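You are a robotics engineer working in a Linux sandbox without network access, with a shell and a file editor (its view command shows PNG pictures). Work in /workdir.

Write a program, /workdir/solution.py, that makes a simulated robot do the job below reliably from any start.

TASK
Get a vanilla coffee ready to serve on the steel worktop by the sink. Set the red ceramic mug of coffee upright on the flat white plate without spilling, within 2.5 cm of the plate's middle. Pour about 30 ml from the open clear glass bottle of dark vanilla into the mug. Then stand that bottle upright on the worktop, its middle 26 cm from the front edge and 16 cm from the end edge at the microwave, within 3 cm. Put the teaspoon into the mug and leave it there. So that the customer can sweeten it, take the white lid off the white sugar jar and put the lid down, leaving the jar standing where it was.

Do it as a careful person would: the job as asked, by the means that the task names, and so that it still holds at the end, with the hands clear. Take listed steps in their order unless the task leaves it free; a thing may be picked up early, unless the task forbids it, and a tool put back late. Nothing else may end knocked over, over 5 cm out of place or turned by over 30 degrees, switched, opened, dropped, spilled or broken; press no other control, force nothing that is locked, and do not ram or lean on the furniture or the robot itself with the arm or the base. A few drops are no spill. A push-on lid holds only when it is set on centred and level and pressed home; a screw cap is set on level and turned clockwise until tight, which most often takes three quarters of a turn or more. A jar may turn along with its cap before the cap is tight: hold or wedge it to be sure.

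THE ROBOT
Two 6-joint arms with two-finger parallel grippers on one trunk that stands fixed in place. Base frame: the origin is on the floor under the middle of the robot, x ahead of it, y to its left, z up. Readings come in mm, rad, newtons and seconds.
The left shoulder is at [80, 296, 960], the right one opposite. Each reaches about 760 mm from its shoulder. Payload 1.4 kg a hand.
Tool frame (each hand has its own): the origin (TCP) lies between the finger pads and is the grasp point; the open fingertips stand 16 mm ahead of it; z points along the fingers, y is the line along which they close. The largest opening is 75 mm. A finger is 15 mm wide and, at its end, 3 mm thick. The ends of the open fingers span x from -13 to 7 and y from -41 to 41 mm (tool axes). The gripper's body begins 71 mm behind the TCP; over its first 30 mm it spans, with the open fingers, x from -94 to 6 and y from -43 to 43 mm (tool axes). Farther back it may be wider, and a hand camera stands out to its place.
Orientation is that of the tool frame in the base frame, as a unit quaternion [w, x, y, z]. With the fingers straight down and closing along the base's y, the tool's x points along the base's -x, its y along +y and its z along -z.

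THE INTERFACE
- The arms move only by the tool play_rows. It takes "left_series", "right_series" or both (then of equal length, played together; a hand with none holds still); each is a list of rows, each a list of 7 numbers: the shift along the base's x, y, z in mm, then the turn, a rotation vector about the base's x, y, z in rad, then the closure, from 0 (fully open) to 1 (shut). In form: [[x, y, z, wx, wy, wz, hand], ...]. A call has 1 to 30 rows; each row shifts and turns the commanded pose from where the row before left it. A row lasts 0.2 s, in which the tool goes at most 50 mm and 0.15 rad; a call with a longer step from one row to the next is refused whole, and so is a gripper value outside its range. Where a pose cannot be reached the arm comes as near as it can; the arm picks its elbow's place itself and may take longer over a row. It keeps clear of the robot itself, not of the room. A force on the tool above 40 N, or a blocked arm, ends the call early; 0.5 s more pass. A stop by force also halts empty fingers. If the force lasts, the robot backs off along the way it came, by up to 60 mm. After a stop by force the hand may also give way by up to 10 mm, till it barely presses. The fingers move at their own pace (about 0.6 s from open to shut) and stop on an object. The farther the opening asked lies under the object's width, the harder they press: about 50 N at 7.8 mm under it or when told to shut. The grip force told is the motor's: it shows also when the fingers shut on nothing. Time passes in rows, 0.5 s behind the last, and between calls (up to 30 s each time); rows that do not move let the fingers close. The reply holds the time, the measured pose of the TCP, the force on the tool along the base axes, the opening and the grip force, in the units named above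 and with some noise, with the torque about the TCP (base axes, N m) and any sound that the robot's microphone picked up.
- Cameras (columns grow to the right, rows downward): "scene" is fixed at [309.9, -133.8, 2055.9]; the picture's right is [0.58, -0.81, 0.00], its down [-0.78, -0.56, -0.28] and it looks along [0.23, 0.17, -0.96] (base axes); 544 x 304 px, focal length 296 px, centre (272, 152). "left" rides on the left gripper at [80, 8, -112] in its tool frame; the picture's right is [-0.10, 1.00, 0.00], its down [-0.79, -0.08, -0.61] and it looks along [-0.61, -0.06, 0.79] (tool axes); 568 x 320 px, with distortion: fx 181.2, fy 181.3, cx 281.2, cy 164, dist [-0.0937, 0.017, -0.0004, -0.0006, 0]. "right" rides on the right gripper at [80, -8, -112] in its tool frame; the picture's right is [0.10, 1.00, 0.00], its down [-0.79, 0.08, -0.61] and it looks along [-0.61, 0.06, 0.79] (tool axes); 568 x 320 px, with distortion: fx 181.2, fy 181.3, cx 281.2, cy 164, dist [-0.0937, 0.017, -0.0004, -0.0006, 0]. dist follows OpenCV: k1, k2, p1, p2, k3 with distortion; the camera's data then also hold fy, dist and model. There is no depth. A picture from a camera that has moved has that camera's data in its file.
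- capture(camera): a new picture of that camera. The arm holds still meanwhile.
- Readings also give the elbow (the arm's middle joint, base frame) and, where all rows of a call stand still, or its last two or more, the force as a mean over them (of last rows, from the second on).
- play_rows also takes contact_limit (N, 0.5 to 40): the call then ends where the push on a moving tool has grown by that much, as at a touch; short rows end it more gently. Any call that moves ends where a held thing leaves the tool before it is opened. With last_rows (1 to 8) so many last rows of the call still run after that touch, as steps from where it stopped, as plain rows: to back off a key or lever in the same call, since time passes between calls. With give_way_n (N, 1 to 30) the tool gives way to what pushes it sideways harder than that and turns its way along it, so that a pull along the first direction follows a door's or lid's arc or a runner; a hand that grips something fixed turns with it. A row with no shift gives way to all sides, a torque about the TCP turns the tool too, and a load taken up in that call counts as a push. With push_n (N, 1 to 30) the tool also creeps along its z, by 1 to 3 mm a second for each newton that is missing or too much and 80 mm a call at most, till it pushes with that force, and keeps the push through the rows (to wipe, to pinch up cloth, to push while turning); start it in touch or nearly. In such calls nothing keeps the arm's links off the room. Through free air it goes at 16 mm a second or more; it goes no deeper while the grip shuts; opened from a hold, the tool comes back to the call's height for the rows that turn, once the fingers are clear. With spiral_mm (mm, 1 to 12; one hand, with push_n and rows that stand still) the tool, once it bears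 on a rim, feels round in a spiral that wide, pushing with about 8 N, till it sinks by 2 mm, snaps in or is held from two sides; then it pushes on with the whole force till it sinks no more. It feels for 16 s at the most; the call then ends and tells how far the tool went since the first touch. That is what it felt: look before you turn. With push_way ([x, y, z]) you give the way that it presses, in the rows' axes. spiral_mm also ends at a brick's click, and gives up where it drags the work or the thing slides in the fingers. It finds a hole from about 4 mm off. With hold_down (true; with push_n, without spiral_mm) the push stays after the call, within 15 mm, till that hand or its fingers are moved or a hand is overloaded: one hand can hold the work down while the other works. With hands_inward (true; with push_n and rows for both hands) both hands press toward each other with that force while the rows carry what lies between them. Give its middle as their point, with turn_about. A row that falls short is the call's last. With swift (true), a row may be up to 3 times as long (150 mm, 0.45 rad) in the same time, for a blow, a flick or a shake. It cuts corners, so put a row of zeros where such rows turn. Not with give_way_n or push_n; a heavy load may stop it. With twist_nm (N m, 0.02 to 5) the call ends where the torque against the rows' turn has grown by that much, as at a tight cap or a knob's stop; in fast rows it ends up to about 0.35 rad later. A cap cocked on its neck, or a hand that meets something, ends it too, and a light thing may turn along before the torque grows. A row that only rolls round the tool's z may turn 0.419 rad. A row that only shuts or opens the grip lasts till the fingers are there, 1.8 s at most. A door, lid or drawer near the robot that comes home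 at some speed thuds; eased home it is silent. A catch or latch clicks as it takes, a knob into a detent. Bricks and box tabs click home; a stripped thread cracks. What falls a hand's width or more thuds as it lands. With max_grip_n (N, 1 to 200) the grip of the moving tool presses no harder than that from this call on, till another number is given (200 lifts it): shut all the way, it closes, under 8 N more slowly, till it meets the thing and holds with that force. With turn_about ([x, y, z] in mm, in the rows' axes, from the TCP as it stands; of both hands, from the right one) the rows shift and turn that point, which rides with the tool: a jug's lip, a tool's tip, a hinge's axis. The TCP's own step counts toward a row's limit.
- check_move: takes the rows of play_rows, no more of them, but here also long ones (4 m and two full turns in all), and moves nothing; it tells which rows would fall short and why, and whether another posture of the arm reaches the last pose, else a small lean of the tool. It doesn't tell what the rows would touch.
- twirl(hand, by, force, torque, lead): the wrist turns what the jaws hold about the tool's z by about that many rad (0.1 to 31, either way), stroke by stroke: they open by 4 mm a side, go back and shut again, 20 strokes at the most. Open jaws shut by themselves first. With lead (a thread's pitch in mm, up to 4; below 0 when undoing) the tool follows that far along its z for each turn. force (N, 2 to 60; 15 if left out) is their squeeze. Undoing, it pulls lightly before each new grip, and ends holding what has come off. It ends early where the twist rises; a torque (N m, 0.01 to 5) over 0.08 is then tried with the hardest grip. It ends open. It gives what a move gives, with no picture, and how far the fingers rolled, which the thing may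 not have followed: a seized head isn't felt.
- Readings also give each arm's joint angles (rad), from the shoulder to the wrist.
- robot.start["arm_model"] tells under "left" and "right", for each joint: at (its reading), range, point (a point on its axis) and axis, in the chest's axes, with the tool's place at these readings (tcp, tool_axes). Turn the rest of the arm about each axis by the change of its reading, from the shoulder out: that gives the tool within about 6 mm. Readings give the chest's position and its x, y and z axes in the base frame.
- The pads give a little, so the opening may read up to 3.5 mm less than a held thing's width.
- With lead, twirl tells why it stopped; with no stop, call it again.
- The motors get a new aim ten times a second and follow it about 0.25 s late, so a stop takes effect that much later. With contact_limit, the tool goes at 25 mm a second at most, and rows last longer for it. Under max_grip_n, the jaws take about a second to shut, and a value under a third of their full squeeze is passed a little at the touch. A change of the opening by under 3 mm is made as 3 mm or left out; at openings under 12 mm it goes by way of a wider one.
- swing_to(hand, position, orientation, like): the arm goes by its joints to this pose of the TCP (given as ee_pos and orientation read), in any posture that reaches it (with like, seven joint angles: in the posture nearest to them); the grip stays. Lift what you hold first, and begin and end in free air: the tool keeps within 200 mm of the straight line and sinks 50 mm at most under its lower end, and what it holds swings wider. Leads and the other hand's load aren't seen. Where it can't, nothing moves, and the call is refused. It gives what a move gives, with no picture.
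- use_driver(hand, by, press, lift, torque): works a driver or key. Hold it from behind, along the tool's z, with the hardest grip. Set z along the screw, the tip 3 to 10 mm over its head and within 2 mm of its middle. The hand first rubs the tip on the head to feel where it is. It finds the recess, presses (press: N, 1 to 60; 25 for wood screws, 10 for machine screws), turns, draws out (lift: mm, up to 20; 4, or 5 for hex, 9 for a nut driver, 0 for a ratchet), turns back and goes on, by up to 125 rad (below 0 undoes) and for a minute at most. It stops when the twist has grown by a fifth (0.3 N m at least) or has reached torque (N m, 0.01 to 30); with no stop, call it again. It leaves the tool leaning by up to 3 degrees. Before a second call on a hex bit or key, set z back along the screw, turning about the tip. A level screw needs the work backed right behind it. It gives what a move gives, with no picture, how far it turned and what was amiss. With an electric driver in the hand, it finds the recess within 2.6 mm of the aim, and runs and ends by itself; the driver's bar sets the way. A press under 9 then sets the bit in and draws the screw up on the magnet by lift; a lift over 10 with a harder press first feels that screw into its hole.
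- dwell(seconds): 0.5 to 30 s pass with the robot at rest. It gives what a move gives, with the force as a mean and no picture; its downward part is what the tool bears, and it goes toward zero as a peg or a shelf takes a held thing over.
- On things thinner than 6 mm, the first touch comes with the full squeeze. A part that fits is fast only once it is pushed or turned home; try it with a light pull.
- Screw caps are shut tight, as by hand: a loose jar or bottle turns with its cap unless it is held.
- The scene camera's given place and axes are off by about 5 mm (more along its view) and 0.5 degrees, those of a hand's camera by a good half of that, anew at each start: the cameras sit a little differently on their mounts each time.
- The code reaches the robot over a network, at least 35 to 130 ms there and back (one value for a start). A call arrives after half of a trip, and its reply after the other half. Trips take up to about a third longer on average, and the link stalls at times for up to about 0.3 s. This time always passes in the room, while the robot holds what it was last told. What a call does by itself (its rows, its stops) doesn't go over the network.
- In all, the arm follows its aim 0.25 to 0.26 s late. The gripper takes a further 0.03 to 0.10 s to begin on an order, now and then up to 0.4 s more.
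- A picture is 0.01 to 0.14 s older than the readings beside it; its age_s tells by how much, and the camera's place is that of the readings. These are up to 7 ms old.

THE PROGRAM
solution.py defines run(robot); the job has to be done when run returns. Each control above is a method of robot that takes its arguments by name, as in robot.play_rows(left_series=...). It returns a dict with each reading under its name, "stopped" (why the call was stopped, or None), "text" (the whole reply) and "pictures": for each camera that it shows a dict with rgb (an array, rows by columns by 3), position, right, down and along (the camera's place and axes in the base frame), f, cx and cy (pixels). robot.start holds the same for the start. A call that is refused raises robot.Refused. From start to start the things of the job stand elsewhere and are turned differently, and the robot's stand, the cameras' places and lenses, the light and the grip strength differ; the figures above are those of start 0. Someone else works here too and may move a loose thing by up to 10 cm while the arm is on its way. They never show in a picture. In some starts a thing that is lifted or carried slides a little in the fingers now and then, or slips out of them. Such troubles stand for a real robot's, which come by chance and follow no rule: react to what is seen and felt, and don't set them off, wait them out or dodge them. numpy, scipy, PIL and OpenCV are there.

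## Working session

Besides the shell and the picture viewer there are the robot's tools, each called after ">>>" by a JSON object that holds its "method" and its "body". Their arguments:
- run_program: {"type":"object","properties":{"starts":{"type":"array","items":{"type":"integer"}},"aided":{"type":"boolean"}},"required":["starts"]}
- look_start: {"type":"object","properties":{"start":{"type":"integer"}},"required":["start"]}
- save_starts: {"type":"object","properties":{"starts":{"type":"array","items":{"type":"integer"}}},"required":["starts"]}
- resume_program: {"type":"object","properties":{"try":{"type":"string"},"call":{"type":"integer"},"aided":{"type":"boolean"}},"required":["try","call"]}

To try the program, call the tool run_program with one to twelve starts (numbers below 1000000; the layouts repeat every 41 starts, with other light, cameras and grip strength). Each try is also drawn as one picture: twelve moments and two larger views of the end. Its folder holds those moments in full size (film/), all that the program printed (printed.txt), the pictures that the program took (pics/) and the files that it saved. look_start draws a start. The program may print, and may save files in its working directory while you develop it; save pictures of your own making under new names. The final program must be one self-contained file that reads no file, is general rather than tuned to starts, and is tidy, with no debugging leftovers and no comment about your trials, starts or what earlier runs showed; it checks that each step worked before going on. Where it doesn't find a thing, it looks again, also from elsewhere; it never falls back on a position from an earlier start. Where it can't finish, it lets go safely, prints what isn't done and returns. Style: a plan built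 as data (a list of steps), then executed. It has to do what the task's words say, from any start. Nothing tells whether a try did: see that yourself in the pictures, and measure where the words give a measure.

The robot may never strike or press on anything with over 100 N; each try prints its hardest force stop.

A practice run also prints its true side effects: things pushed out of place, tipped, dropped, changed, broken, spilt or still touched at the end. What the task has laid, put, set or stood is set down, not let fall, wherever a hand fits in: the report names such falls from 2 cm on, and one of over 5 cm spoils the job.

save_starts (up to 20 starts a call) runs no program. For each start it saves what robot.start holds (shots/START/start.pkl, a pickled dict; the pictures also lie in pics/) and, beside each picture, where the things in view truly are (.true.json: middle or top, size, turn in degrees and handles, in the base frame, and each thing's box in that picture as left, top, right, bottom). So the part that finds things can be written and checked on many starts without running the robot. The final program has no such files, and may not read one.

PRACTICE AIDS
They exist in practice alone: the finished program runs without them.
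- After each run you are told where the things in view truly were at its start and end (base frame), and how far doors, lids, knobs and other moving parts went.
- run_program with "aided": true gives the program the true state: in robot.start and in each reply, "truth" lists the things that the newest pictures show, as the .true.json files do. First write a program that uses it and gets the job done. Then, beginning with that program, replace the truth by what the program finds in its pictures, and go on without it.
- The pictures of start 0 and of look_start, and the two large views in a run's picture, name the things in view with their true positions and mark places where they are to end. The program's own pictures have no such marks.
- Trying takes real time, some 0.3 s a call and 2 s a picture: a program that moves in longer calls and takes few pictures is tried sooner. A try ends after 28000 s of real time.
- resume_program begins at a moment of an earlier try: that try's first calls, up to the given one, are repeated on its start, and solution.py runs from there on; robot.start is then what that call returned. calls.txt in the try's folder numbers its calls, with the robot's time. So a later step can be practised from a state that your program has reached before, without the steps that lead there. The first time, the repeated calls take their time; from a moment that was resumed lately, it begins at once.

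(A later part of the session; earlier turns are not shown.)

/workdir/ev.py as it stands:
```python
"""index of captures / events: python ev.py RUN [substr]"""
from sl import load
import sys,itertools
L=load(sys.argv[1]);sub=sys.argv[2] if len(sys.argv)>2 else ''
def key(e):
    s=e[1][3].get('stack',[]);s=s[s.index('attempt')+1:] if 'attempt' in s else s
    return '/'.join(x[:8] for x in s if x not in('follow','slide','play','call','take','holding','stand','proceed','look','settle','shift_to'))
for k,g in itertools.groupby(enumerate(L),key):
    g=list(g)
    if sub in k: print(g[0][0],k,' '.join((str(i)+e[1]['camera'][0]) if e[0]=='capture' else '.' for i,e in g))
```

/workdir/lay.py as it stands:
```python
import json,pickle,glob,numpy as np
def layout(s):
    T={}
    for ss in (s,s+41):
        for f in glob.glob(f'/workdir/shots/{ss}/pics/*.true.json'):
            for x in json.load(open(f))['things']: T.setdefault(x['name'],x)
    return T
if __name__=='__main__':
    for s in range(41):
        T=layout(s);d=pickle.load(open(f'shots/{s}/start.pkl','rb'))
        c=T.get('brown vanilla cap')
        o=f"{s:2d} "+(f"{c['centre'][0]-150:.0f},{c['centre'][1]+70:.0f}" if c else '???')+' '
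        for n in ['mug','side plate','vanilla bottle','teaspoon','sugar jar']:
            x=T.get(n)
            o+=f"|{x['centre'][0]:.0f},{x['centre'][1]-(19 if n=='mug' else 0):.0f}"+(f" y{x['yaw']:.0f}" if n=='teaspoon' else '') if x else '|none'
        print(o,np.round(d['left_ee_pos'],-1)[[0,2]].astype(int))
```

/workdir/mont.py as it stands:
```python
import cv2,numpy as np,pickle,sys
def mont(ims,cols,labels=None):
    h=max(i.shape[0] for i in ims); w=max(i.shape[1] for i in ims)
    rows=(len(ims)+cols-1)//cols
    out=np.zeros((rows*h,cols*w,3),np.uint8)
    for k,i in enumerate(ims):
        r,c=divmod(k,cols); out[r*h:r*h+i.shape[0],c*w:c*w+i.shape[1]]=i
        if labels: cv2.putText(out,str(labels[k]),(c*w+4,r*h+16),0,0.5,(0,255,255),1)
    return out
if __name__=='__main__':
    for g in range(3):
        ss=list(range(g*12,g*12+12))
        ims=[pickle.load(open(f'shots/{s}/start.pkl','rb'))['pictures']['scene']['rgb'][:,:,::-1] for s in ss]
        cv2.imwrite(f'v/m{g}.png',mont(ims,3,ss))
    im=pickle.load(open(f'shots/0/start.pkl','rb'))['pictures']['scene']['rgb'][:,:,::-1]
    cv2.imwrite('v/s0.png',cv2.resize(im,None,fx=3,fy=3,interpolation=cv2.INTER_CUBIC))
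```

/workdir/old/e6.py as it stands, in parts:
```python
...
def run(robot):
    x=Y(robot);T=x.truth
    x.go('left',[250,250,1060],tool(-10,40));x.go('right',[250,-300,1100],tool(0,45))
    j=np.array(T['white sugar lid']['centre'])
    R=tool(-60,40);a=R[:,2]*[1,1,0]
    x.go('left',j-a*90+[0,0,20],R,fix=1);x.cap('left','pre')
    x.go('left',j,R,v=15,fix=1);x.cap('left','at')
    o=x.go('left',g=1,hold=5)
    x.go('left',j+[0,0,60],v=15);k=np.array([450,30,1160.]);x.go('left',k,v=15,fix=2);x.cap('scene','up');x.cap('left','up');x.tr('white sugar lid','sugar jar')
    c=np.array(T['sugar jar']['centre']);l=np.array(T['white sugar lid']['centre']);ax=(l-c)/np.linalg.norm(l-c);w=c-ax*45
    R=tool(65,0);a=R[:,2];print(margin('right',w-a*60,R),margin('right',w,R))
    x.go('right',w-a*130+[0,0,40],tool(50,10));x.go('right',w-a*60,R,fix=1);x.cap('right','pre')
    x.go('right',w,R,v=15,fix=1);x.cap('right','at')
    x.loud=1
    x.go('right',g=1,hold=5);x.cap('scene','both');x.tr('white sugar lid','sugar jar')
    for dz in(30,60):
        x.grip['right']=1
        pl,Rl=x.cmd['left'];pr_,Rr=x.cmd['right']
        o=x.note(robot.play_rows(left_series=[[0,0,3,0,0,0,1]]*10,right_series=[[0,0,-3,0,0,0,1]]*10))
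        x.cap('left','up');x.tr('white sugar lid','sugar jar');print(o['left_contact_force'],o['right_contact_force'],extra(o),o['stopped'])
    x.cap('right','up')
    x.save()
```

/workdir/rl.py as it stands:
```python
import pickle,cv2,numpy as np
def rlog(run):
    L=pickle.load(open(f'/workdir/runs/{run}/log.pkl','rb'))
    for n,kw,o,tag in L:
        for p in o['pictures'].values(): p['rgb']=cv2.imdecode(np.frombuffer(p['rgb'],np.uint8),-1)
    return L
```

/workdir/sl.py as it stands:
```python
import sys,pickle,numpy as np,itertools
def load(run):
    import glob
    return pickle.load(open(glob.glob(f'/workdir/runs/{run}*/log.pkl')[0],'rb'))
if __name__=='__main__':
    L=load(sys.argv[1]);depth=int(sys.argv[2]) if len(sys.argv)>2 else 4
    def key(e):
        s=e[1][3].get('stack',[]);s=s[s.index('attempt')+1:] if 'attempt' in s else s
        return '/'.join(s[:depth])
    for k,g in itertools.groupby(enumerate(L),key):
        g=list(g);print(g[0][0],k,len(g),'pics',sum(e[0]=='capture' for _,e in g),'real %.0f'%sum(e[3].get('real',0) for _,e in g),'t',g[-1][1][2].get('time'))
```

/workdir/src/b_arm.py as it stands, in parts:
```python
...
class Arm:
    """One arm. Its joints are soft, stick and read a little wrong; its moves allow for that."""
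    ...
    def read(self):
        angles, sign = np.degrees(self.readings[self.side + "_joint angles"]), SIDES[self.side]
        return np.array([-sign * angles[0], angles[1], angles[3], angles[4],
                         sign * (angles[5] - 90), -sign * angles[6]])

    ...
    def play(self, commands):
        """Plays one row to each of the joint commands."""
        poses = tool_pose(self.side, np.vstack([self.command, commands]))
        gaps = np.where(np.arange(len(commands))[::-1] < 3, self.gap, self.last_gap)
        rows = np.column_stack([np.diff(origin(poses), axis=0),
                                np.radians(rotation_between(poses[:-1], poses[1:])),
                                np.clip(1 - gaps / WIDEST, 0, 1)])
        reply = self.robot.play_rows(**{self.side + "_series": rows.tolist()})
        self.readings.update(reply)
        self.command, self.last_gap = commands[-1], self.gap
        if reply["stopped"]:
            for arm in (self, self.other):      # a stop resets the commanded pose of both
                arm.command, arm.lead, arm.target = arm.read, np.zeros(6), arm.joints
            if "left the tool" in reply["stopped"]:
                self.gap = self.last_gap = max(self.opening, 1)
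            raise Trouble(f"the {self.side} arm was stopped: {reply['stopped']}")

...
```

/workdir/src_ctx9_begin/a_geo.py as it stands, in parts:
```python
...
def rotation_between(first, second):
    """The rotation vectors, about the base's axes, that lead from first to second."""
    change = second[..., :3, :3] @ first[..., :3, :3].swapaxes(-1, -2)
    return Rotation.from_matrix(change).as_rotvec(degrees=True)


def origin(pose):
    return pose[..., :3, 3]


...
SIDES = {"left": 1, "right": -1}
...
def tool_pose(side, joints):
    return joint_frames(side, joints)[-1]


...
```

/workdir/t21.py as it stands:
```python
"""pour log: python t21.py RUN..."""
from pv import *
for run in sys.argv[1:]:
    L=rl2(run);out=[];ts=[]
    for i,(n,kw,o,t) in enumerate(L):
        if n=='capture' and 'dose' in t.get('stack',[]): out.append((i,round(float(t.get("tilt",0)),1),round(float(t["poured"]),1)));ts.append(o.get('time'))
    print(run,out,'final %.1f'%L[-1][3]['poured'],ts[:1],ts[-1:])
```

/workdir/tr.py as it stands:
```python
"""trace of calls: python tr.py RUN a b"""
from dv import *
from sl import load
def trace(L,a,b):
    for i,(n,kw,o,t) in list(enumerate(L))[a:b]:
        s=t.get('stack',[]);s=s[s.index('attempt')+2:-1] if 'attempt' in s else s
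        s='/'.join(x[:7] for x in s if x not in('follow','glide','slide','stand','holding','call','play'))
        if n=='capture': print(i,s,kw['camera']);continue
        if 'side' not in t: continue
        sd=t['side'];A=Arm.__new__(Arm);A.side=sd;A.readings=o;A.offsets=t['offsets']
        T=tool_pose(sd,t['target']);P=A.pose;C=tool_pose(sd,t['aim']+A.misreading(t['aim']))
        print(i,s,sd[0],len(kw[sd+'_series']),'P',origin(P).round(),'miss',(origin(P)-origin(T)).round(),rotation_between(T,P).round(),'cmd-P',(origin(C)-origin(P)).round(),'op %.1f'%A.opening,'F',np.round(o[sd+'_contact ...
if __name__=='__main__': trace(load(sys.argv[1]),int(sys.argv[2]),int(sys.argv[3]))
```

View /workdir/runs/024_start422/film.png

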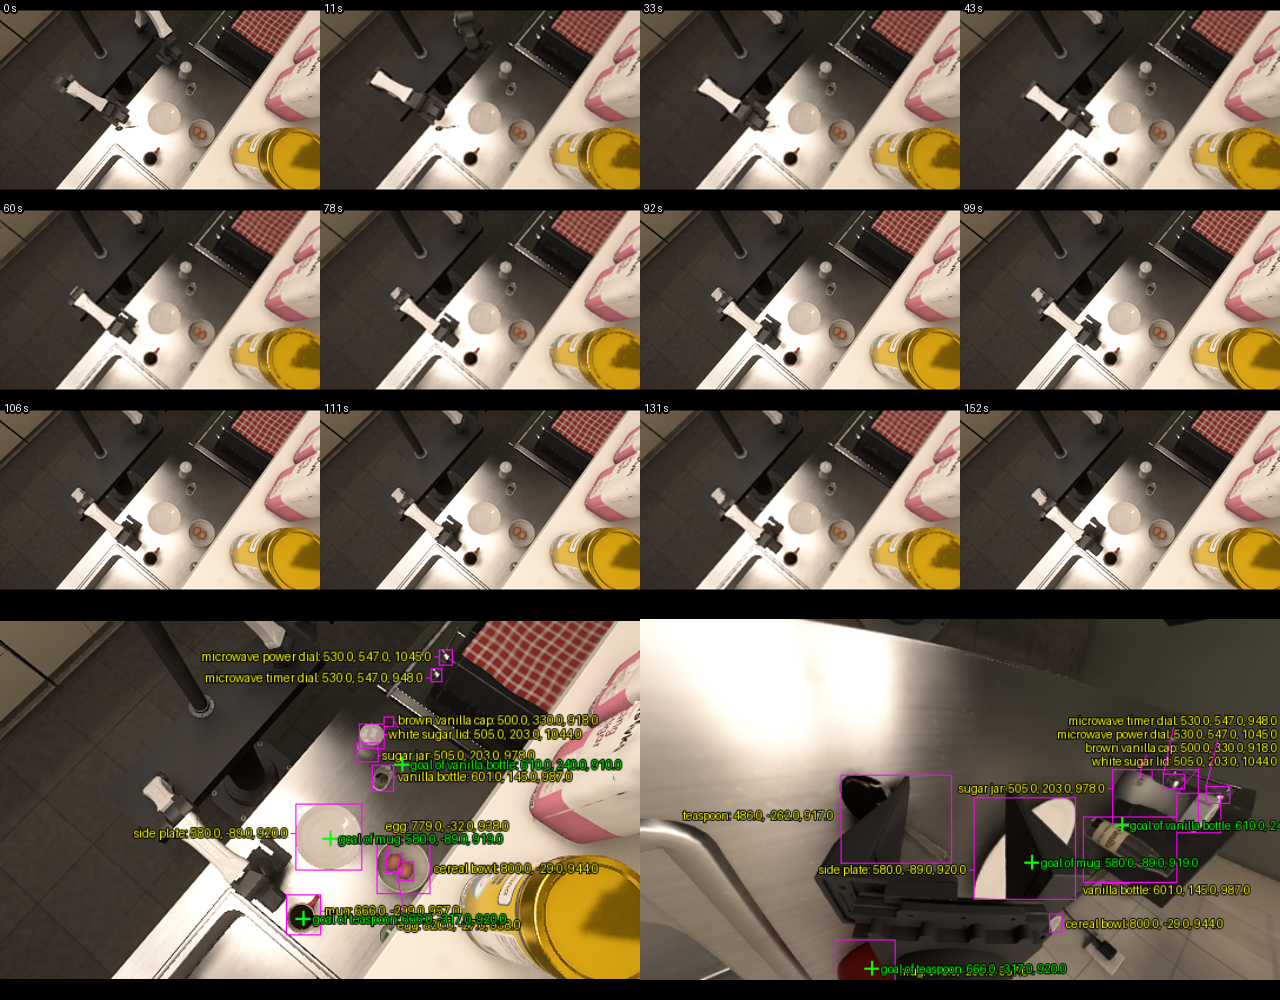

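```bash
cd /workdir && python tr.py 024_start422 0 26; python - <<'E'
from sl import load
import numpy as np
L=load('024_start422')
print(L[0][2]['right_ee_pos'],L[0][2]['right_joint angles'])
for i in (2,10,12,14):
    n,kw,o,t=L[i]
    if n!='capture': print(i,o['text'][:700].replace('\n',' | '));print()
E
```

```text
1  l 14 P [ 229.  324. 1166.] miss [ 1. -1.  0.] [ 0. -0. -0.] cmd-P [-3.  1.  0.] op 75.0 F [ 0. -0.  2.] pull 0.0 
2  r 14 P [ 330. -240. 1058.] miss [ 102.   85. -108.] [-3. 39.  5.] cmd-P [-103.  -84.  108.] op 75.0 F [-5. -2. -4.] pull 0.0 
3  scene
4  left
5  right
6  l 9 P [ 379.  283. 1186.] miss [ 2.  1. -1.] [0. 0. 0.] cmd-P [ 0. -2. -1.] op 75.0 F [-5. -1. -8.] pull 0.0 
7  left
8  l 9 P [ 361.  135. 1142.] miss [-1. -1. -1.] [-0.  0.  0.] cmd-P [ 2. -0. -1.] op 75.0 F [-2.  4. -4.] pull 0.0 
9  left
10  l 9 P [ 225.  323. 1166.] miss [-3. -2.  0.] [ 0. -0. -0.] cmd-P [1. 1. 0.] op 75.0 F [ 3. -3.  1.] pull 0.0 
11  r 9 P [ 333. -239. 1058.] miss [ -44.   42. -129.] [-14.  39. -36.] cmd-P [ 46. -41. 127.] op 75.0 F [-6. -1. -5.] pull 0.0 
12  right
13  r 9 P [ 334. -233. 1052.] miss [-28. -97. -91.] [ 5. 29. -5.] cmd-P [29. 98. 88.] op 75.0 F [-1. -1. -0.] pull 0.0 
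14  right
15  r 9 P [ 333. -251. 1050.] miss [ 105.   74. -116.] [-2. 42.  4.] cmd-P [-106.  -73.  116.] op 75.0 F [4. 2. 2.] pull 0.0 
16 clear_h/park/travel/proceed r 17 P [ 324. -247. 1050.] miss [  97.   78. -116.] [ 0. 44.  7.] cmd-P [-98. -77. 117.] op 75.0 F [1. 1. 1.] pull 0.0 
17 park/travel/proceed r 17 P [ 325. -247. 1049.] miss [  97.   78. -117.] [ 0. 44.  7.] cmd-P [-98. -77. 118.] op 75.0 F [-1.  0. -1.] pull 0.0 
18 clear_h/park/travel/proceed r 17 P [ 327. -247. 1044.] miss [  99.   78. -122.] [ 1. 45.  7.] cmd-P [-100.  -78.  123.] op 75.0 F [-6. -0. -4.] pull 0.0 
19 clear_h/park/travel/proceed r 18 P [ 331. -246. 1040.] miss [ 103.   79. -126.] [ 1. 46.  8.] cmd-P [-105.  -78.  126.] op 75.0 F [-5.  0. -3.] pull 0.0 
20 clear_h/park/travel/proceed r 18 P [ 333. -247. 1038.] miss [ 105.   78. -127.] [ 2. 46.  8.] cmd-P [-106.  -78.  128.] op 75.0 F [-2.  2. -2.] pull 0.0 
21 clear_h/park/travel/proceed r 18 P [ 333. -246. 1035.] miss [ 106.   79. -131.] [ 2. 47.  8.] cmd-P [-107.  -79.  131.] op 75.0 F [-3.  0. -3.] pull 0.0 
22 clear_h/park/travel/proceed r 18 P [ 336. -245. 1034.] miss [ 108.   79. -132.] [ 2. 47.  9.] cmd-P [-110.  -79.  132.] op 75.0 F [-3.  1. -1.] pull 0.0 
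23 clear_h/park/travel/proceed r 18 P [ 338. -246. 1031.] miss [ 110.   79. -135.] [ 3. 48.  8.] cmd-P [-111.  -79.  135.] op 75.0 F [ 2. -0.  2.] pull 0.0 
24 clear_h/park/travel/proceed r 19 P [ 339. -246. 1029.] miss [ 111.   79. -137.] [ 3. 48.  9.] cmd-P [-113.  -79.  137.] op 75.0 F [-4.  0. -3.] pull 0.0 
25 clear_h/park/travel/proceed r 19 P [ 343. -246. 1026.] miss [ 115.   79. -140.] [ 4. 49.  9.] cmd-P [-116.  -79.  140.] op 75.0 F [ 1. -0. -0.] pull 0.0 
[299.7, -244.0, 884.4] [0.19, 0.133, 0.0, 2.072, 0.932, 1.564, 0.19]
2 time: 5.2 | left_ee_pos: [231.1, 324.7, 1164.9] | left_orientation: [0.394, -0.039, 0.918, -0.039] | left_contact_force: [0.2, -0.6, 2.1] | left_ft_torque: [-0.04, 0.06, -0.01] | left_opening: 75.0 | left_finger_force: 0.0 | left_joint angles: [-0.417, -0.607, 0.0, 1.578, 1.417, 1.234, -0.197] | left_elbow: [-59.1, 247.1, 1177.3] | right_ee_pos: [329.7, -239.9, 1057.6] | right_orientation: [0.059, 0.0, 0.998, 0.017] | right_contact_force: [-5.2, -1.5, -4.2] | right_ft_torque: [-0.02, -0.05, 0.0] | right_opening: 75.0 | right_finger_force: 0.0 | right_joint angles: [0.183, 0.115, 0.0, 1.377, 1.527, 1.56, 0.183] | right_elbow: [109.9, -290.9, 1222.0] | right hand out of reach, approached as far as the arm can: row 6 (row 6: jo

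10 time: 14.2 | left_ee_pos: [226.8, 323.9, 1164.4] | left_orientation: [0.39, -0.04, 0.919, -0.039] | left_contact_force: [2.9, -3.4, 1.2] | left_ft_torque: [0.06, 0.06, 0.09] | left_opening: 75.0 | left_finger_force: 0.1 | left_joint angles: [-0.428, -0.613, 0.0, 1.574, 1.433, 1.227, -0.206] | left_elbow: [-60.0, 245.1, 1176.0] | right_ee_pos: [330.0, -239.7, 1057.9] | right_orientation: [0.059, -0.001, 0.998, 0.017] | right_contact_force: [-3.4, 0.1, -3.0] | right_ft_torque: [-0.06, -0.06, -0.03] | right_opening: 75.0 | right_finger_force: 0.1 | right_joint angles: [0.185, 0.115, 0.0, 1.375, 1.527, 1.56, 0.183] | right_elbow: [109.9, -290.9, 1222.0] | left joints allow a turn about the tool's z of: [2.269, -1.047] | chest posi
```

```bash
cd /workdir && python - <<'E'
from dv import *
from sl import load
import glob
L=load('024_start422')
for i in (2,11,13,16):
    n,kw,o,t=L[i]
    s=o['text'];print(i,s[s.index('right_elbow'):][:900].replace('\n',' | '));print()
print(np.round(L[2][1]['right_series'],3))
# any other runs with such messages
import collections
for f in sorted(glob.glob('runs/02[1-4]*/log.pkl')):
    r=f.split('/')[1];L=load(r);c=[]
    for i,(n,kw,o,t) in enumerate(L):
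        if n=='play_rows' and ('out of reach' in o['text'] or 'fell short' in o['text']): c.append(i)
    if c: print(r,c[:12],len(c))
E
```

```text
2 right_elbow: [109.9, -290.9, 1222.0] | right hand out of reach, approached as far as the arm can: row 6 (row 6: joint 4 at its end (1 is at the shoulder); short by 9.0 mm and 0.017 rad) | right joints allow a turn about the tool's z of: [1.92, -2.269] | chest position: [0.1, -0.0, 959.9] | chest axes: [[1.0, 0.0, 0.0], [0.0, 1.0, 0.0], [0.0, 0.0, 1.0]]

11 right_elbow: [113.2, -290.1, 1222.0] | right hand out of reach, approached as far as the arm can: row 1 (row 1: joint 4 at its end (1 is at the shoulder); short by 5.0 mm and 0.017 rad) | right joints allow a turn about the tool's z of: [1.92, -2.269] | chest position: [0.1, -0.0, 959.9] | chest axes: [[1.0, 0.0, 0.0], [0.0, 1.0, 0.0], [0.0, 0.0, 1.0]]

13 right_elbow: [118.1, -287.9, 1220.9] | right hand out of reach, approached as far as the arm can: row 2 (row 2: joint 4 at its end (1 is at the shoulder); short by 5.0 mm and 0.035 rad) | right joints allow a turn about the tool's z of: [1.92, -2.443] | chest position: [0.1, -0.0, 959.9] | chest axes: [[1.0, 0.0, 0.0], [0.0, 1.0, 0.0], [0.0, 0.0, 1.0]]

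16 right_elbow: [116.0, -292.9, 1221.0] | right hand out of reach, approached as far as the arm can: row 1 (row 1: joint 4 at its end (1 is at the shoulder); short by 3.0 mm and 0.017 rad) | right joints allow a turn about the tool's z of: [1.92, -2.269] | chest position: [0.1, -0.0, 959.9] | chest axes: [[1.0, 0.0, 0.0], [0.0, 1.0, 0.0], [0.0, 0.0, 1.0]]

[[  2.6   0.8  13.    0.   -0.    0.    0. ]
 [  0.    0.6  26.7   0.    0.    0.    0. ]
 [ -0.8  -0.   40.    0.    0.    0.    0. ]
 [ -0.9  -0.2  38.1  -0.    0.   -0.    0. ]
 [ 13.8   2.6  31.1   0.   -0.    0.    0. ]
 [ 21.7   4.2  29.2   0.   -0.1  -0.    0. ]
 [ 28.1   5.4  25.7   0.   -0.1   0.    0. ]
 [ 13.3  -3.7  25.5   0.   -0.1  -0.    0. ]
 [-22.5 -27.1  18.6   0.   -0.1  -0.    0. ]
 [-27.1 -25.2  14.9   0.   -0.1  -0.    0. ]
 [-32.3 -20.3  11.3   0.   -0.1  -0.    0. ]
 [-35.  -13.2   6.2  -0.   -0.1  -0.    0. ]
 [-22.   -4.1   0.8  -0.   -0.1  -0.    0. ]
 [-10.2  -0.8  -0.6  -0.   -0.   -0.    0. ]]
024_start422 [2, 11, 13, 15, 16, 17, 18, 19, 20, 21, 22, 23] 121
```

```bash
cd /workdir && python - <<'E'
from dv import *
from sl import load
import glob
L=load('024_start422')
m=L[0][2]['arm_model']['right']
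print({k:(v if k!='joints' else [(round(j['at'],3),np.degrees(j['range']).round(1)) for j in v]) for k,v in m.items()} if isinstance(m,dict) else m)
for f in sorted(glob.glob('runs/024*/log.pkl')):
    r=f.split('/')[1];L=load(r);o=L[0][2];out=[]
    for sd in SIDES:
        A=Arm(None,sd,dict(o));P=tool_pose(sd,A.read);q=o[sd+'_orientation']
        R=np.eye(4);R[:3,:3]=Rotation.from_quat([*q[1:],q[0]]).as_matrix()
        out.append((A.read.round(1),(origin(P)-o[sd+'_ee_pos']).round(1),rotation_between(R,P).round(2)))
    print(r,*out[1])
E
```

```text
{'at': [0.19042, 0.13265, 0.0, 2.07223, 0.93131, 1.56312, 0.18989], 'range': [[-2.58309, 3.01942], [-1.53589, 2.05949], [0.0, 0.0], [0.03491, 3.05433], [-1.53589, 1.53589], [0.03491, 3.10669], [-2.05949, 2.05949]], 'point': [[60.0, -300.0, -40.9], [79.6, -296.2, 0.0], [79.6, -296.2, 0.0], [113.9, -289.6, 261.7], [342.6, -245.5, 164.9], [381.8, -237.9, 91.1], [343.2, -245.1, 55.6]], 'axis': [[0.0, 0.0, 1.0], [-0.1893, 0.9819, 0.0], [0.0, 0.0, 0.0], [-0.1893, 0.9819, 0.0], [-0.1893, 0.9819, 0.0], [-0.9819, -0.1893, -0.0054], [0.0039, 0.0086, -1.0]], 'slides': [False, False, False, False, False, False, False], 'tcp': [299.7, -244.0, -75.6], 'tool_axes': [[-1.0, -0.0006, -0.0039], [-0.0006, 1.0, 0.0086], [0.0039, 0.0086, -1.0]]}
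024_start410 [ 11.    7.6 118.7  53.4   0.3  11.1] [ 0.1  0.2 -0.1] [-0.  0.  0.]
024_start411 [-36.3   1.3  90.8  87.5  -0.4 -35.9] [-0.4 -0.3 -0.1] [ 0.   0.1 -0.1]
024_start412 [-36.2   1.4  90.7  87.6   0.2 -36.1] [-0.1  0.1  0. ] [-0.  -0.   0.1]
024_start413 [ 10.9   7.6 118.7  53.3   0.4  10.9] [-0.1 -0.4 -0.3] [-0.   0.1  0. ]
024_start415 [-37.    8.8 116.3  54.3   0.2 -37. ] [-0.1 -0.1 -0.2] [0.1 0.  0. ]
024_start416 [ 10.9   7.6 118.8  53.6  -0.4  11. ] [ 0.  -0.4 -0.2] [-0.1  0.  -0. ]
024_start419 [-36.2   1.4  90.8  87.7  -0.4 -35.8] [ 0.  -0.   0.1] [-0.  -0.1  0.1]
024_start420 [ 10.9   7.6 118.7  53.5  -0.3  11. ] [ 0.2 -0.3 -0. ] [ 0.1  0.  -0. ]
024_start422 [ 10.9   7.6 118.7  53.4   0.4  10.9] [-0.1 -0.3 -0. ] [-0.  0.  0.]
024_start427 [ 10.9   7.6 118.7  53.3  -0.3  11. ] [ 0.1 -0.5 -0.3] [ 0.  -0.1 -0. ]
024_start431 [ 10.9   7.6 118.7  53.4   0.4  11. ] [-0.3 -0.1  0.1] [-0.  0.  0.]
024_start440 [ 11.1   7.6 118.7  53.4  -0.3  10.9] [-0.5 -0.  -0.1] [-0.  0. -0.]
```

```bash
cd /workdir && head -c 3000 runs/024_start416/printed.txt | head -30; python ev.py 024_start416 | sed -n 1,50p | cut -c1-150
```

```text
Trouble (stand the bottle in its place): something has been moved
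Trouble (stand the bottle in its place): something has been moved
Trouble (stand the bottle in its place): the fingers have missed the bottle
Trouble (stand the bottle in its place): something has been moved
Trouble (stand the bottle in its place): something has been moved
Trouble (stand the bottle in its place): something has been moved
Trouble (stand the bottle in its place): something has been moved
Trouble (stand the bottle in its place): something has been moved
Trouble (put the teaspoon into the mug): no hand can take the spoon
Trouble (put the teaspoon into the mug): no hand can take the spoon
Trouble (put the teaspoon into the mug): no hand can take the spoon
Trouble (put the teaspoon into the mug): no hand can take the spoon
Trouble (put the teaspoon into the mug): no hand can take the spoon
Trouble (put the teaspoon into the mug): no hand can take the spoon
Trouble (put the teaspoon into the mug): no hand can take the spoon
Trouble (put the teaspoon into the mug): no hand can take the spoon
Trouble (put the teaspoon into the mug): no hand can take the spoon
Not done: pour 30 ml of vanilla into the mug; stand the bottle in its place; put the teaspoon into the mug
calls 1148 real 6281 cpu 362
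0  .
1 survey . . 3s 4l 5r . 7l . 9l . . 12r . 14r .
16 set_mug/pick/close_on/travel . 17r . 19r . 21r
22 set_mug/pick/close_on . .
24 set_mug/pick/close_on/grip .
25 set_mug/pick/lift .
26 set_mug/set_down/lower/carry . 27s 28l . 30s 31l . 33s 34l
35 set_mug/set_down/lower/regauge 35r
36 set_mug/set_down/lower/touch_do . . .
39 set_mug/set_down/let_go/relax .
40 set_mug/set_down/let_go/grip .
41 set_mug/set_down/let_go .
42 review/park/travel .
43 review 43s 44l 45r
46 pour/pick/close_on/travel . 47l 48s . 50l 51s . 53l
54 pour/pick/close_on . .
56 pour/pick/close_on/grip .
57 pour/pick/held_wal 57l
58 pour/pick/lift .
59 pour/set_down/lower/carry .
60 pour/set_down/lower/touch_do . . .
63 pour/set_down/let_go/relax .
64 pour/set_down/let_go/grip .
65 pour/set_down/let_go .
66 pour/review/park/travel .
67 pour/review 67s 68l 69r
70 pour/pick/close_on/travel . 71r . 73r . 75r
76 pour/pick/close_on . .
78 pour/pick/close_on/grip .
79 pour/pick/held_wal 79r
80 pour/pick/lift .
81 pour/carry . . 83s . 85s . 87s
88 pour/held_wal 88r
89 pour/travel . 90l . 92l . 94l
95 pour/dose 95l . 97l . . 100l . . 103l . . 106l . . 109l . . 112l . . 115l . 117l . . . . 122l . . . . 127l . . . . 132l . . . . . 138l . . . . . . 
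216 review/park/travel . .
218 review 218s 219l 220r
221 pour/carry . 222s
223 pour/held_wal 223r
224 pour/travel . 225l 226s . 228l 229s . 231l
232 pour/dose 232l . 234l . . 237l . . 240l . . 243l . . 246l . . 249l . . 252l . . 255l . . 258l . . 261l . . 264l . . 267l . . 270l . . 273l . . 276
310 review/park/travel .
311 review 311s 312l 313r
314 pour/carry . 315s
316 pour/held_wal 316r
317 pour/travel . 318l 319s . 321l 322s . 324l
325 pour/dose 325l . 327l . . 330l . . 333l . . 336l . . 339l . . 342l . . 345l . . 348l . . 351l . . 354l . . 357l . . 360l . . 363l . . 366l . . 369
397 review/park/travel .
398 review 398s 399l 400r
401 pour/carry . 402s
```

View /workdir/runs/024_start416/film.png

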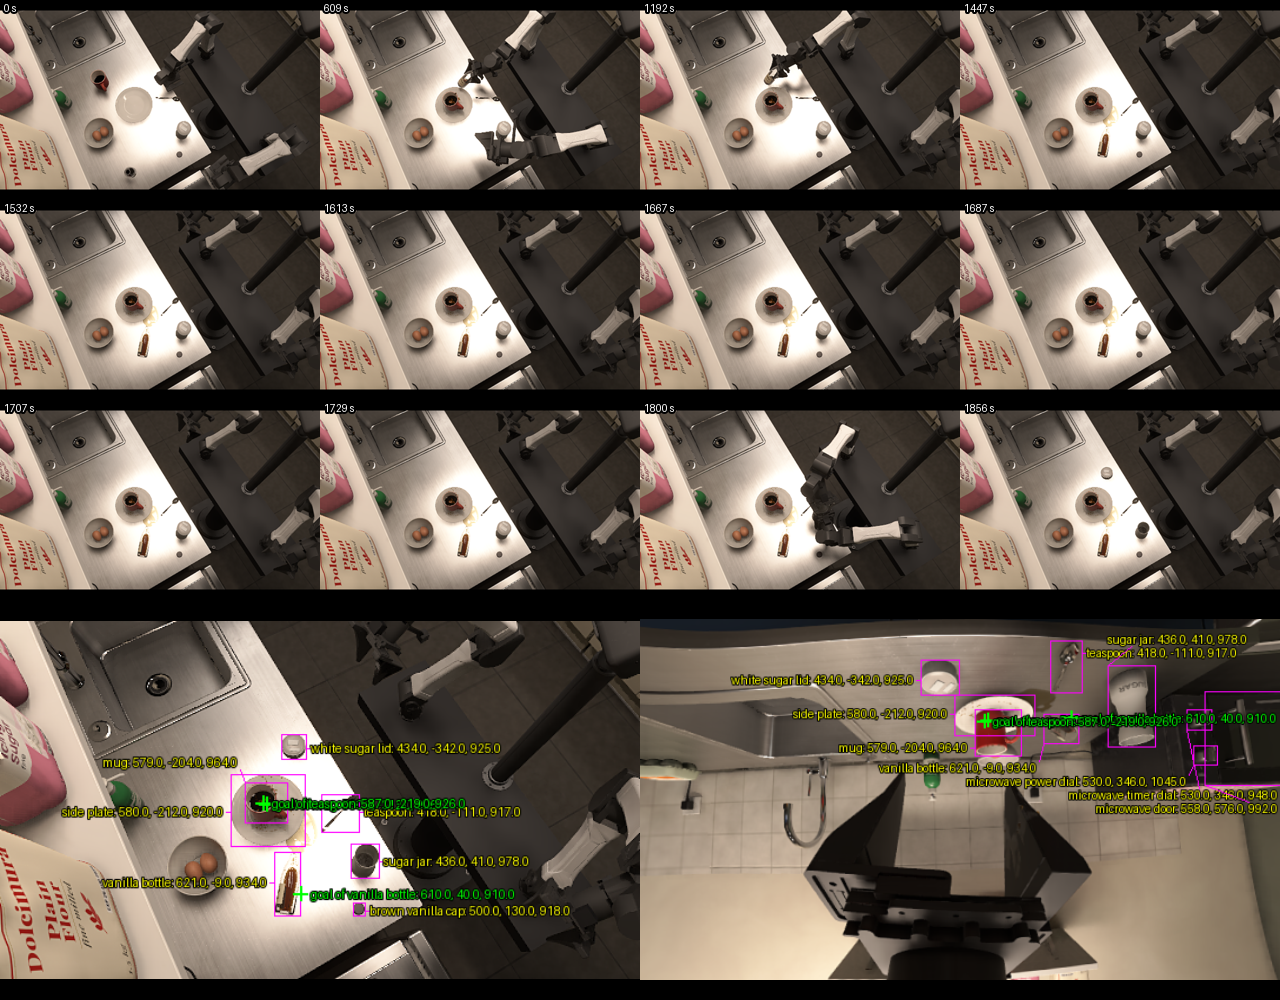

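```bash
cd /workdir && python t21.py 024_start416 | cut -c1-1300; python tr.py 024_start416 76 142 | grep -v "dose left" | cut -c1-190; cat t34.py
```

```text
024_start416 [(95, 0.0, 0.0), (97, 76.0, 0.0), (100, 79.0, 0.0), (103, 82.0, 0.0), (106, 85.0, 0.0), (109, 88.0, 0.0), (112, 91.0, 0.0), (115, 94.0, 0.0), (117, 94.0, 0.0), (122, 95.8, 17.0), (127, 96.4, 23.1), (132, 97.5, 20.2), (138, 98.9, 19.2), (145, 99.7, 22.2), (152, 100.2, 23.2), (159, 100.8, 22.9), (166, 101.6, 22.4), (173, 102.4, 21.7), (180, 103.4, 21.3), (187, 104.4, 21.0), (194, 105.3, 21.3), (201, 106.4, 20.6), (208, 107.3, 21.3), (215, 108.3, 21.0), (232, 0.0, 20.2), (234, 76.0, 20.2), (237, 77.5, 20.2), (240, 79.0, 20.2), (243, 80.5, 20.2), (246, 82.0, 20.2), (249, 83.5, 20.2), (252, 85.0, 20.2), (255, 86.5, 20.2), (258, 88.0, 20.2), (261, 89.5, 20.2), (264, 91.0, 20.2), (267, 92.5, 20.2), (270, 94.0, 20.2), (273, 95.5, 20.2), (276, 97.0, 20.2), (279, 98.5, 20.2), (282, 100.0, 20.2), (285, 100.0, 20.2), (288, 100.0, 22.8), (291, 101.5, 22.8), (294, 103.0, 22.8), (297, 104.5, 22.8), (300, 106.0, 22.8), (303, 107.5, 22.8), (306, 109.0, 22.8), (309, 109.0, 22.8), (325, 0.0, 22.6), (327, 76.0, 22.6), (330, 77.5, 22.6), (333, 79.0, 22.6), (336, 80.5, 22.6), (339, 82.0, 22.6), (342, 83.5, 22.6), (345, 85.0, 22.6), (348, 86.5, 22.6), (351, 88.0, 22.6), (354, 89.5, 22.6), (357, 91.0, 22.6), (360, 92.5, 22.6), (363, 94.0, 22.6), (366, 95.5, 22.6), (369, 97.0, 22.6), (372, 9
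76 pick/close_o/shift_t r 7 P [650.  29. 979.] miss [1. 1. 1.] [ 0. -0.  0.] cmd-P [ 2. -2. -5.] op 75.0 F [-8. -4. -1.] pull 0.0 
77 pick/close_o/shift_t r 10 P [677.  45. 973.] miss [-0. -0.  1.] [0. 0. 0.] cmd-P [ 0.  1. -6.] op 75.0 F [-8. -4. -1.] pull 0.0 
78 pick/close_o/grip r 2 P [678.  46. 973.] miss [1. 1. 1.] [ 0. -0.  0.] cmd-P [-1.  0. -5.] op 48.7 F [2. 1. 2.] pull 0.0 
79 pick/held_wa right
80 pick/lift/shift_t r 8 P [679.  45. 998.] miss [ 0. -0.  3.] [ 0. -0. -0.] cmd-P [ 5.  4. 19.] op 48.7 F [-7. -4. -5.] pull 2.1 
81 carry/proceed r 20 P [563. -21. 994.] miss [110. 110.  -1.] [-0.  0. 39.] cmd-P [ 5.  3. 30.] op 47.7 F [ 5.  2. -2.] pull 2.1 
82 carry/proceed r 20 P [ 456. -130.  998.] miss [2. 1. 3.] [ 0. -0. -0.] cmd-P [ 3. -1. 14.] op 47.7 F [ 2.  3. -1.] pull 2.1 
83 carry/proceed/look scene
84 carry/proceed r 11 P [ 434. -248.  997.] miss [ 0. -1.  1.] [ 0. -0. -0.] cmd-P [ 5.  0. 14.] op 47.7 F [ 4.  4. -0.] pull 2.1 
85 carry/proceed/look scene
86 carry/proceed r 10 P [ 482. -304. 1021.] miss [ 0.  1. -4.] [-0.  0. -0.] cmd-P [ 8. -1. 17.] op 47.7 F [-4.  0. -4.] pull 2.1 
87 carry/proceed/look scene
88 held_wa right
89 travel/proceed l 24 P [ 596.   30. 1268.] miss [ 1. -0. -4.] [ 0.  0. -0.] cmd-P [ 1. -4. -1.] op 74.5 F [-2.  1. -1.] pull 0.0 
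90 travel/proceed/look left
91 travel/proceed l 6 P [ 586.  -59. 1263.] miss [-1.  1.  1.] [-0. -0. -0.] cmd-P [ 2. -5. -5.] op 74.5 F [-5.  3. -2.] pull 0.0 
92 travel/proceed/look left
93 travel/proceed l 6 P [ 557. -135. 1240.] miss [-0.  1. -2.] [0. 0. 0.] cmd-P [-0. -5. -3.] op 74.5 F [-4.  3. -1.] pull 0.0 
94 travel/proceed/look left
96 dose r 23 P [ 573. -320. 1052.] miss [-0. -1. -1.] [ 0.  0. -0.] cmd-P [ 5. -3. 11.] op 47.7 F [-2. -1. -0.] pull 2.1 
98 dose r 5 P [ 585. -324. 1060.] miss [-0. -1. -1.] [ 0.  1. -0.] cmd-P [ 5. -2. 12.] op 47.7 F [ 1.  0. -1.] pull 2.1 
99 dose r 4 P [ 578. -322. 1053.] miss [ 1. -1. -2.] [-0.  0. -0.] cmd-P [ 5. -1. 16.] op 47.7 F [-3. -1. -4.] pull 2.1 
101 dose r 5 P [ 588. -323. 1062.] miss [ 0.  1. -1.] [0. 0. 0.] cmd-P [ 2. -1. 23.] op 47.7 F [ 5.  1. -1.] pull 2.1 
102 dose r 4 P [ 581. -321. 1056.] miss [ 0.  0. -1.] [0. 0. 0.] cmd-P [ 4. -1. 21.] op 47.7 F [-2. -1. -4.] pull 2.1 
104 dose r 5 P [ 590. -323. 1070.] miss [-1.  1.  3.] [ 0. -0. -0.] cmd-P [ 2. -1. 23.] op 47.7 F [ 5.  0. -2.] pull 2.1 
105 dose r 4 P [ 583. -324. 1063.] miss [-1. -2.  3.] [-0. -0. -0.] cmd-P [ 5. -0. 18.] op 47.2 F [-9. -2. -5.] pull 2.1 
107 dose r 5 P [ 593. -322. 1071.] miss [-1.  2.  2.] [ 0. -0.  0.] cmd-P [ 3. -0. 18.] op 47.2 F [6. 1. 1.] pull 2.1 
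108 dose r 4 P [ 587. -323. 1063.] miss [-0.  0.  1.] [-0. -0.  0.] cmd-P [ 6. -1. 14.] op 47.2 F [-6. -1. -3.] pull 2.1 
110 dose r 5 P [ 597. -321. 1072.] miss [ 0.  3. -1.] [0. 0. 0.] cmd-P [ 1. -2. 25.] op 47.2 F [ 4.  1. -1.] pull 2.1 
111 dose r 4 P [ 590. -323. 1065.] miss [ 0.  1. -0.] [ 0. -0.  0.] cmd-P [ 5. -2. 16.] op 47.2 F [-5. -0. -3.] pull 2.1 
113 dose r 5 P [ 599. -322. 1077.] miss [-0.  1.  1.] [ 0. -0.  0.] cmd-P [ 1. -0. 24.] op 47.2 F [ 8.  1. -0.] pull 2.1 
114 dose r 4 P [ 593. -324. 1069.] miss [-0.  0.  1.] [-0. -0.  0.] cmd-P [ 6. -2. 14.] op 47.2 F [-5. -1. -4.] pull 2.1 
116 dose r 27 P [ 483. -303. 1028.] miss [1. 1. 3.] [-0. -0. -0.] cmd-P [ 4.  1. 18.] op 47.2 F [ 4.  0. -3.] pull 2.1 
118 dose r 27 P [ 593. -322. 1067.] miss [ 0.  2. -1.] [0. 0. 0.] cmd-P [ 2. -1. 22.] op 47.2 F [8. 1. 0.] pull 2.1 
119 dose r 5 P [ 600. -322. 1081.] miss [-0.  0.  2.] [ 0. -0. -0.] cmd-P [ 0. -0. 23.] op 47.2 F [4. 0. 0.] pull 2.1 
120 dose r 4 P [ 595. -325. 1073.] miss [-0. -1.  4.] [-0. -1. -0.] cmd-P [ 5. -1. 12.] op 47.0 F [-7. -1. -5.] pull 2.1 
121 dose r 28 P [ 483. -304. 1029.] miss [1. 0. 4.] [-0. -1.  0.] cmd-P [ 4.  1. 18.] op 47.2 F [5. 1. 1.] pull 2.1 
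123 dose r 28 P [ 595. -322. 1073.] miss [-0.  2.  3.] [ 0. -1. -0.] cmd-P [ 1. -2. 22.] op 47.0 F [8. 2. 2.] pull 2.1 
124 dose r 4 P [ 600. -322. 1080.] miss [-1. -1.  1.] [ 0. -0. -0.] cmd-P [ 1. -1. 23.] op 47.0 F [ 2.  0. -2.] pull 2.1 
125 dose r 4 P [ 595. -326. 1072.] miss [-0. -2.  1.] [-0. -0. -0.] cmd-P [ 5. -1. 13.] op 47.0 F [-9. -1. -5.] pull 2.1 
126 dose r 28 P [ 482. -305. 1028.] miss [ 0. -0.  3.] [-0. -0.  0.] cmd-P [ 5.  0. 17.] op 47.0 F [4. 0. 0.] pull 2.1 
128 dose r 28 P [ 594. -324. 1071.] miss [-1. -0.  1.] [ 0.  0. -0.] cmd-P [ 2. -1. 22.] op 47.0 F [ 4.  0. -1.] pull 2.1 
129 dose r 4 P [ 601. -321. 1083.] miss [-0. -0.  2.] [-0. -0. -0.] cmd-P [ 1. -1. 22.] op 47.0 F [ 8.  3. -0.] pull 2.1 
130 dose r 4 P [ 597. -324. 1073.] miss [ 0. -1.  1.] [-0. -0.  0.] cmd-P [ 5. -2. 13.] op 47.0 F [-6. -1. -3.] pull 2.1 
131 dose r 28 P [ 482. -305. 1028.] miss [ 0. -1.  3.] [-0. -0.  0.] cmd-P [ 5.  0. 17.] op 47.0 F [ 4. -1.  0.] pull 2.1 
133 dose r 28 P [ 596. -324. 1074.] miss [-0. -1.  2.] [-0. -0. -0.] cmd-P [ 2. -0. 21.] op 47.0 F [ 5.  0. -1.] pull 2.1 
134 dose r 4 P [ 603. -320. 1082.] miss [0. 1. 0.] [-0. -0.  0.] cmd-P [ 0. -1. 23.] op 47.0 F [10.  1.  0.] pull 2.1 
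135 dose r 4 P [ 598. -324. 1076.] miss [ 0. -1.  2.] [-0. -0. -0.] cmd-P [ 5. -2. 11.] op 47.0 F [-4. -0. -2.] pull 2.1 
136 dose r 16 P [ 548. -310. 1043.] miss [65. -6. 18.] [-37.  29.  26.] cmd-P [ 3. -3. 17.] op 47.0 F [5. 2. 1.] pull 2.1 
137 dose r 16 P [ 483. -304. 1027.] miss [ 1. -0.  2.] [-0. -0.  0.] cmd-P [ 4.  0. 17.] op 47.0 F [4. 1. 0.] pull 2.1 
139 dose r 16 P [ 547. -311. 1042.] miss [-50.  12. -32.] [ 45.  -7. -29.] cmd-P [ 6.  0. 11.] op 47.0 F [-6. -1. -5.] pull 2.1 
140 dose r 16 P [ 597. -322. 1073.] miss [-0.  1. -0.] [-0. -0.  0.] cmd-P [ 2. -1. 22.] op 47.0 F [-1. -2. -3.] pull 2.1 
141 dose r 4 P [ 603. -320. 1083.] miss [ 0.  0. -0.] [-0. -0.  0.] cmd-P [ 0. -1. 23.] op 47.0 F [ 3.  0. -2.] pull 2.1 
"""zoom on the mug in the pour's pictures: python t34.py RUN idx..."""
from pv import *
L=rl2(sys.argv[1]);ims=[];ix=[int(x) for x in sys.argv[2:]]
for i in ix:
    w,v=state(L,i);P=L[i][3]['watched'] if 'watched' in L[i][3] else w.things['mug'].pose
    u,r=v.project(placed(inv(v.pose)@P,np.array([[0,0,85.]])));u,r=int(u[0]),int(r[0])
    if not ims: u0,r0=u,r
    im=cv2.getRectSubPix(v.rgb,(110,110),(u0,r0))
    im=cv2.resize(np.clip(255*(im/255)**.7,0,255).astype(np.uint8),None,fx=3,fy=3,interpolation=cv2.INTER_CUBIC)
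    d=coffee_depths(v,P);print(i,'age',L[i][2]['pictures'][L[i][1]['camera']].get('age_s'),L[i-1][2].get('time'),np.round(d[::6],1),origin(v.pose).round(1))
    ims.append(np.ascontiguousarray(im[...,::-1]))
cv2.imwrite('v/a.png',mont(ims,5,ix))
```

```bash
cd /workdir && python t34.py 024_start416 95 97 112 115 117 122 127 132 138 145 152 166 187 215 232
```

```text
95 age 0.053 None [ nan 54.1 54.5 53.9 53.4 53.6 53.6 54.5 54.2 55.9  nan] [ 635.1  -24.8 1252.6]
97 age 0.052 172.1 [ nan 54.6 55.2 54.4 57.7 54.8 54.7 60.5 58.  55.8  nan] [ 635.   -25.1 1252.7]
112 age 0.041 189.0 [ nan 54.5 56.1 54.4 53.9 54.2 53.  53.  58.6 55.8  nan] [ 634.7  -25.7 1252.7]
115 age 0.051 192.4 [48.5 50.  48.6 47.9 47.5 47.3 47.6 48.6 47.7 47.7 48.6] [ 634.7  -25.8 1252.7]
117 age 0.026 198.7 [49.2 49.3 49.3 48.9 48.8 48.9 50.1 51.1 49.4 51.4 49.9] [ 634.6  -26.4 1252.7]
122 age 0.049 214.2 [47.7 47.7 47.6 47.3 47.3 47.4 47.5 49.1 47.7 48.7 48.3] [ 634.5  -26.8 1252.6]
127 age 0.042 229.7 [48.8 48.8 48.8 48.4 48.4 48.3 48.5 48.3 48.6 49.6 49.6] [ 634.6  -26.6 1252.2]
132 age 0.022 245.2 [49.6 49.1 48.9 48.6 48.4 48.3 48.6 50.9 48.5 49.8 50.3] [ 634.6  -26.8 1252.1]
138 age 0.024 262.2 [49.  48.5 48.  47.9 47.6 47.5 47.5 48.  47.5 48.4 48.2] [ 634.7  -27.1 1251.8]
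145 age 0.053 280.6 [48.4 48.2 48.  47.7 47.4 47.1 47.3 48.9 47.2 47.7 47.5] [ 634.7  -27.5 1251.7]
152 age 0.033 299.0 [48.5 48.3 48.1 47.8 47.4 47.4 47.2 49.1 47.3 48.1 47.8] [ 634.7  -27.7 1251.5]
166 age 0.037 335.8 [49.8 49.2 48.6 48.2 47.8 47.6 47.5 49.4 47.3 48.2 47.9] [ 635.   -28.1 1251.1]
187 age 0.038 390.9 [49.9 49.3 48.7 48.4 48.  47.7 47.7 50.  47.4 48.1 48.7] [ 635.1  -28.4 1250.6]
215 age 0.044 466.2 [49.5 49.  49.  48.7 48.2 48.1 48.  50.3 47.8 48.8 48.7] [ 635.   -28.3 1250.4]
232 age 0.045 None [ nan 47.2 47.4 47.7 48.  48.9 49.8 49.9 50.2 49.5  nan] [ 454.5 -138.8 1162.2]
```

View /workdir/v/a.png

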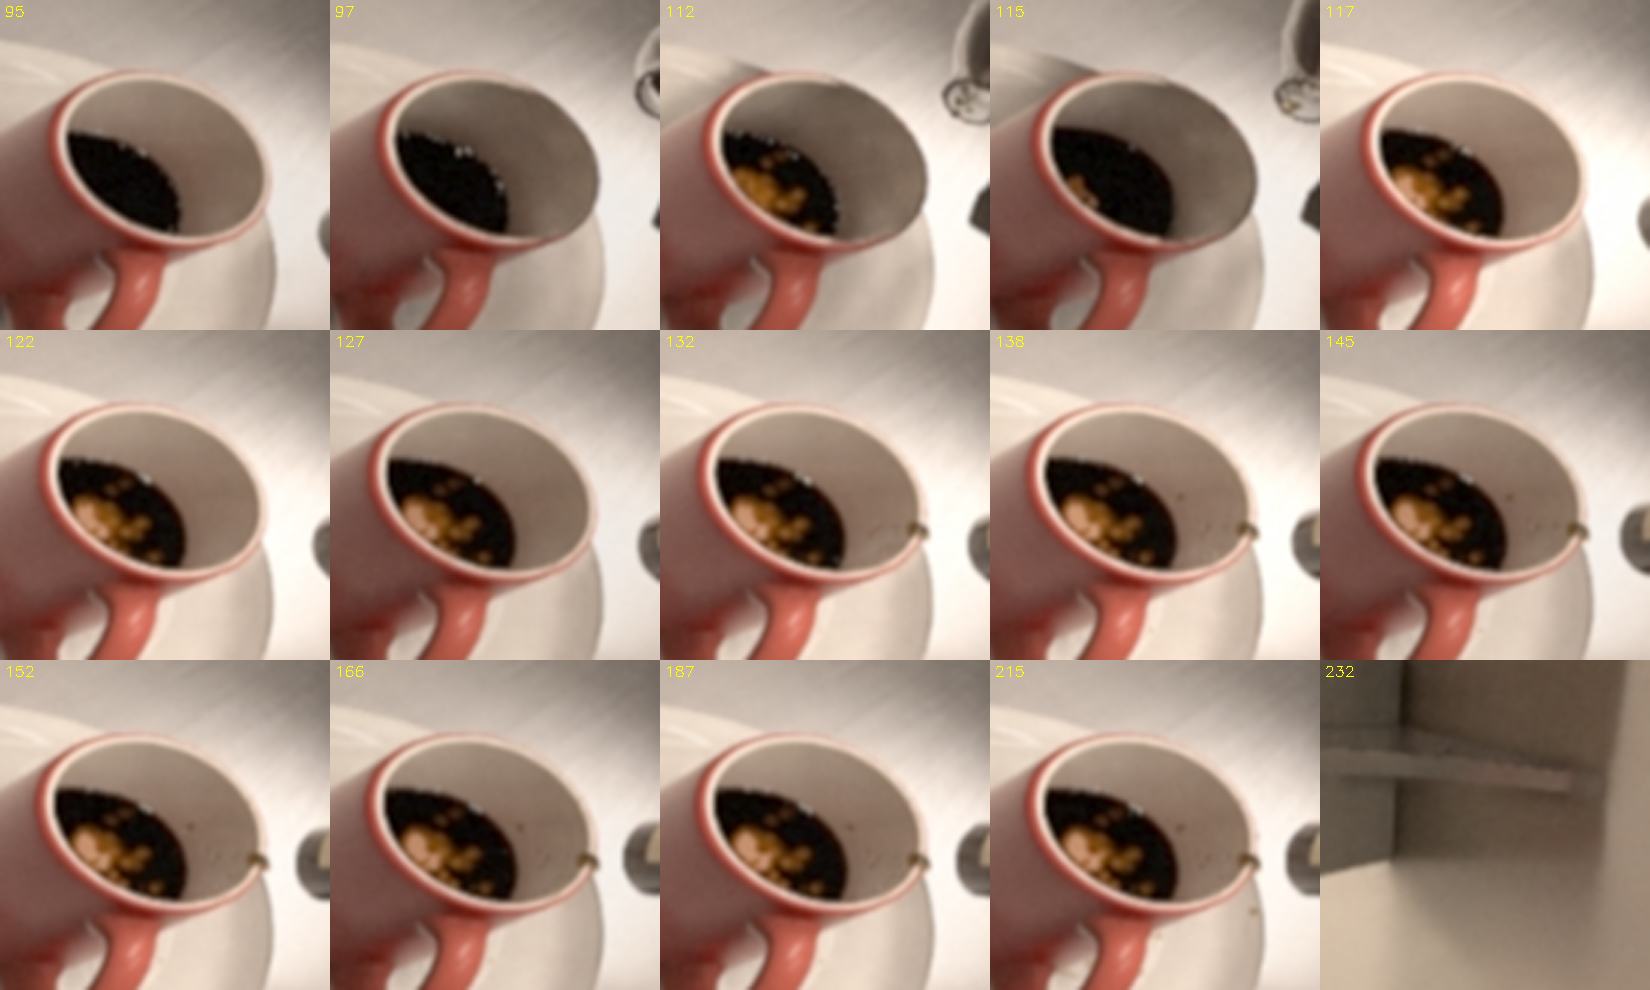

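```bash
cd /workdir && python pv.py 024_start416 3 1 79 88 223 95 112 117 127 145 215 306 316 309
```

```text
(no output)
```

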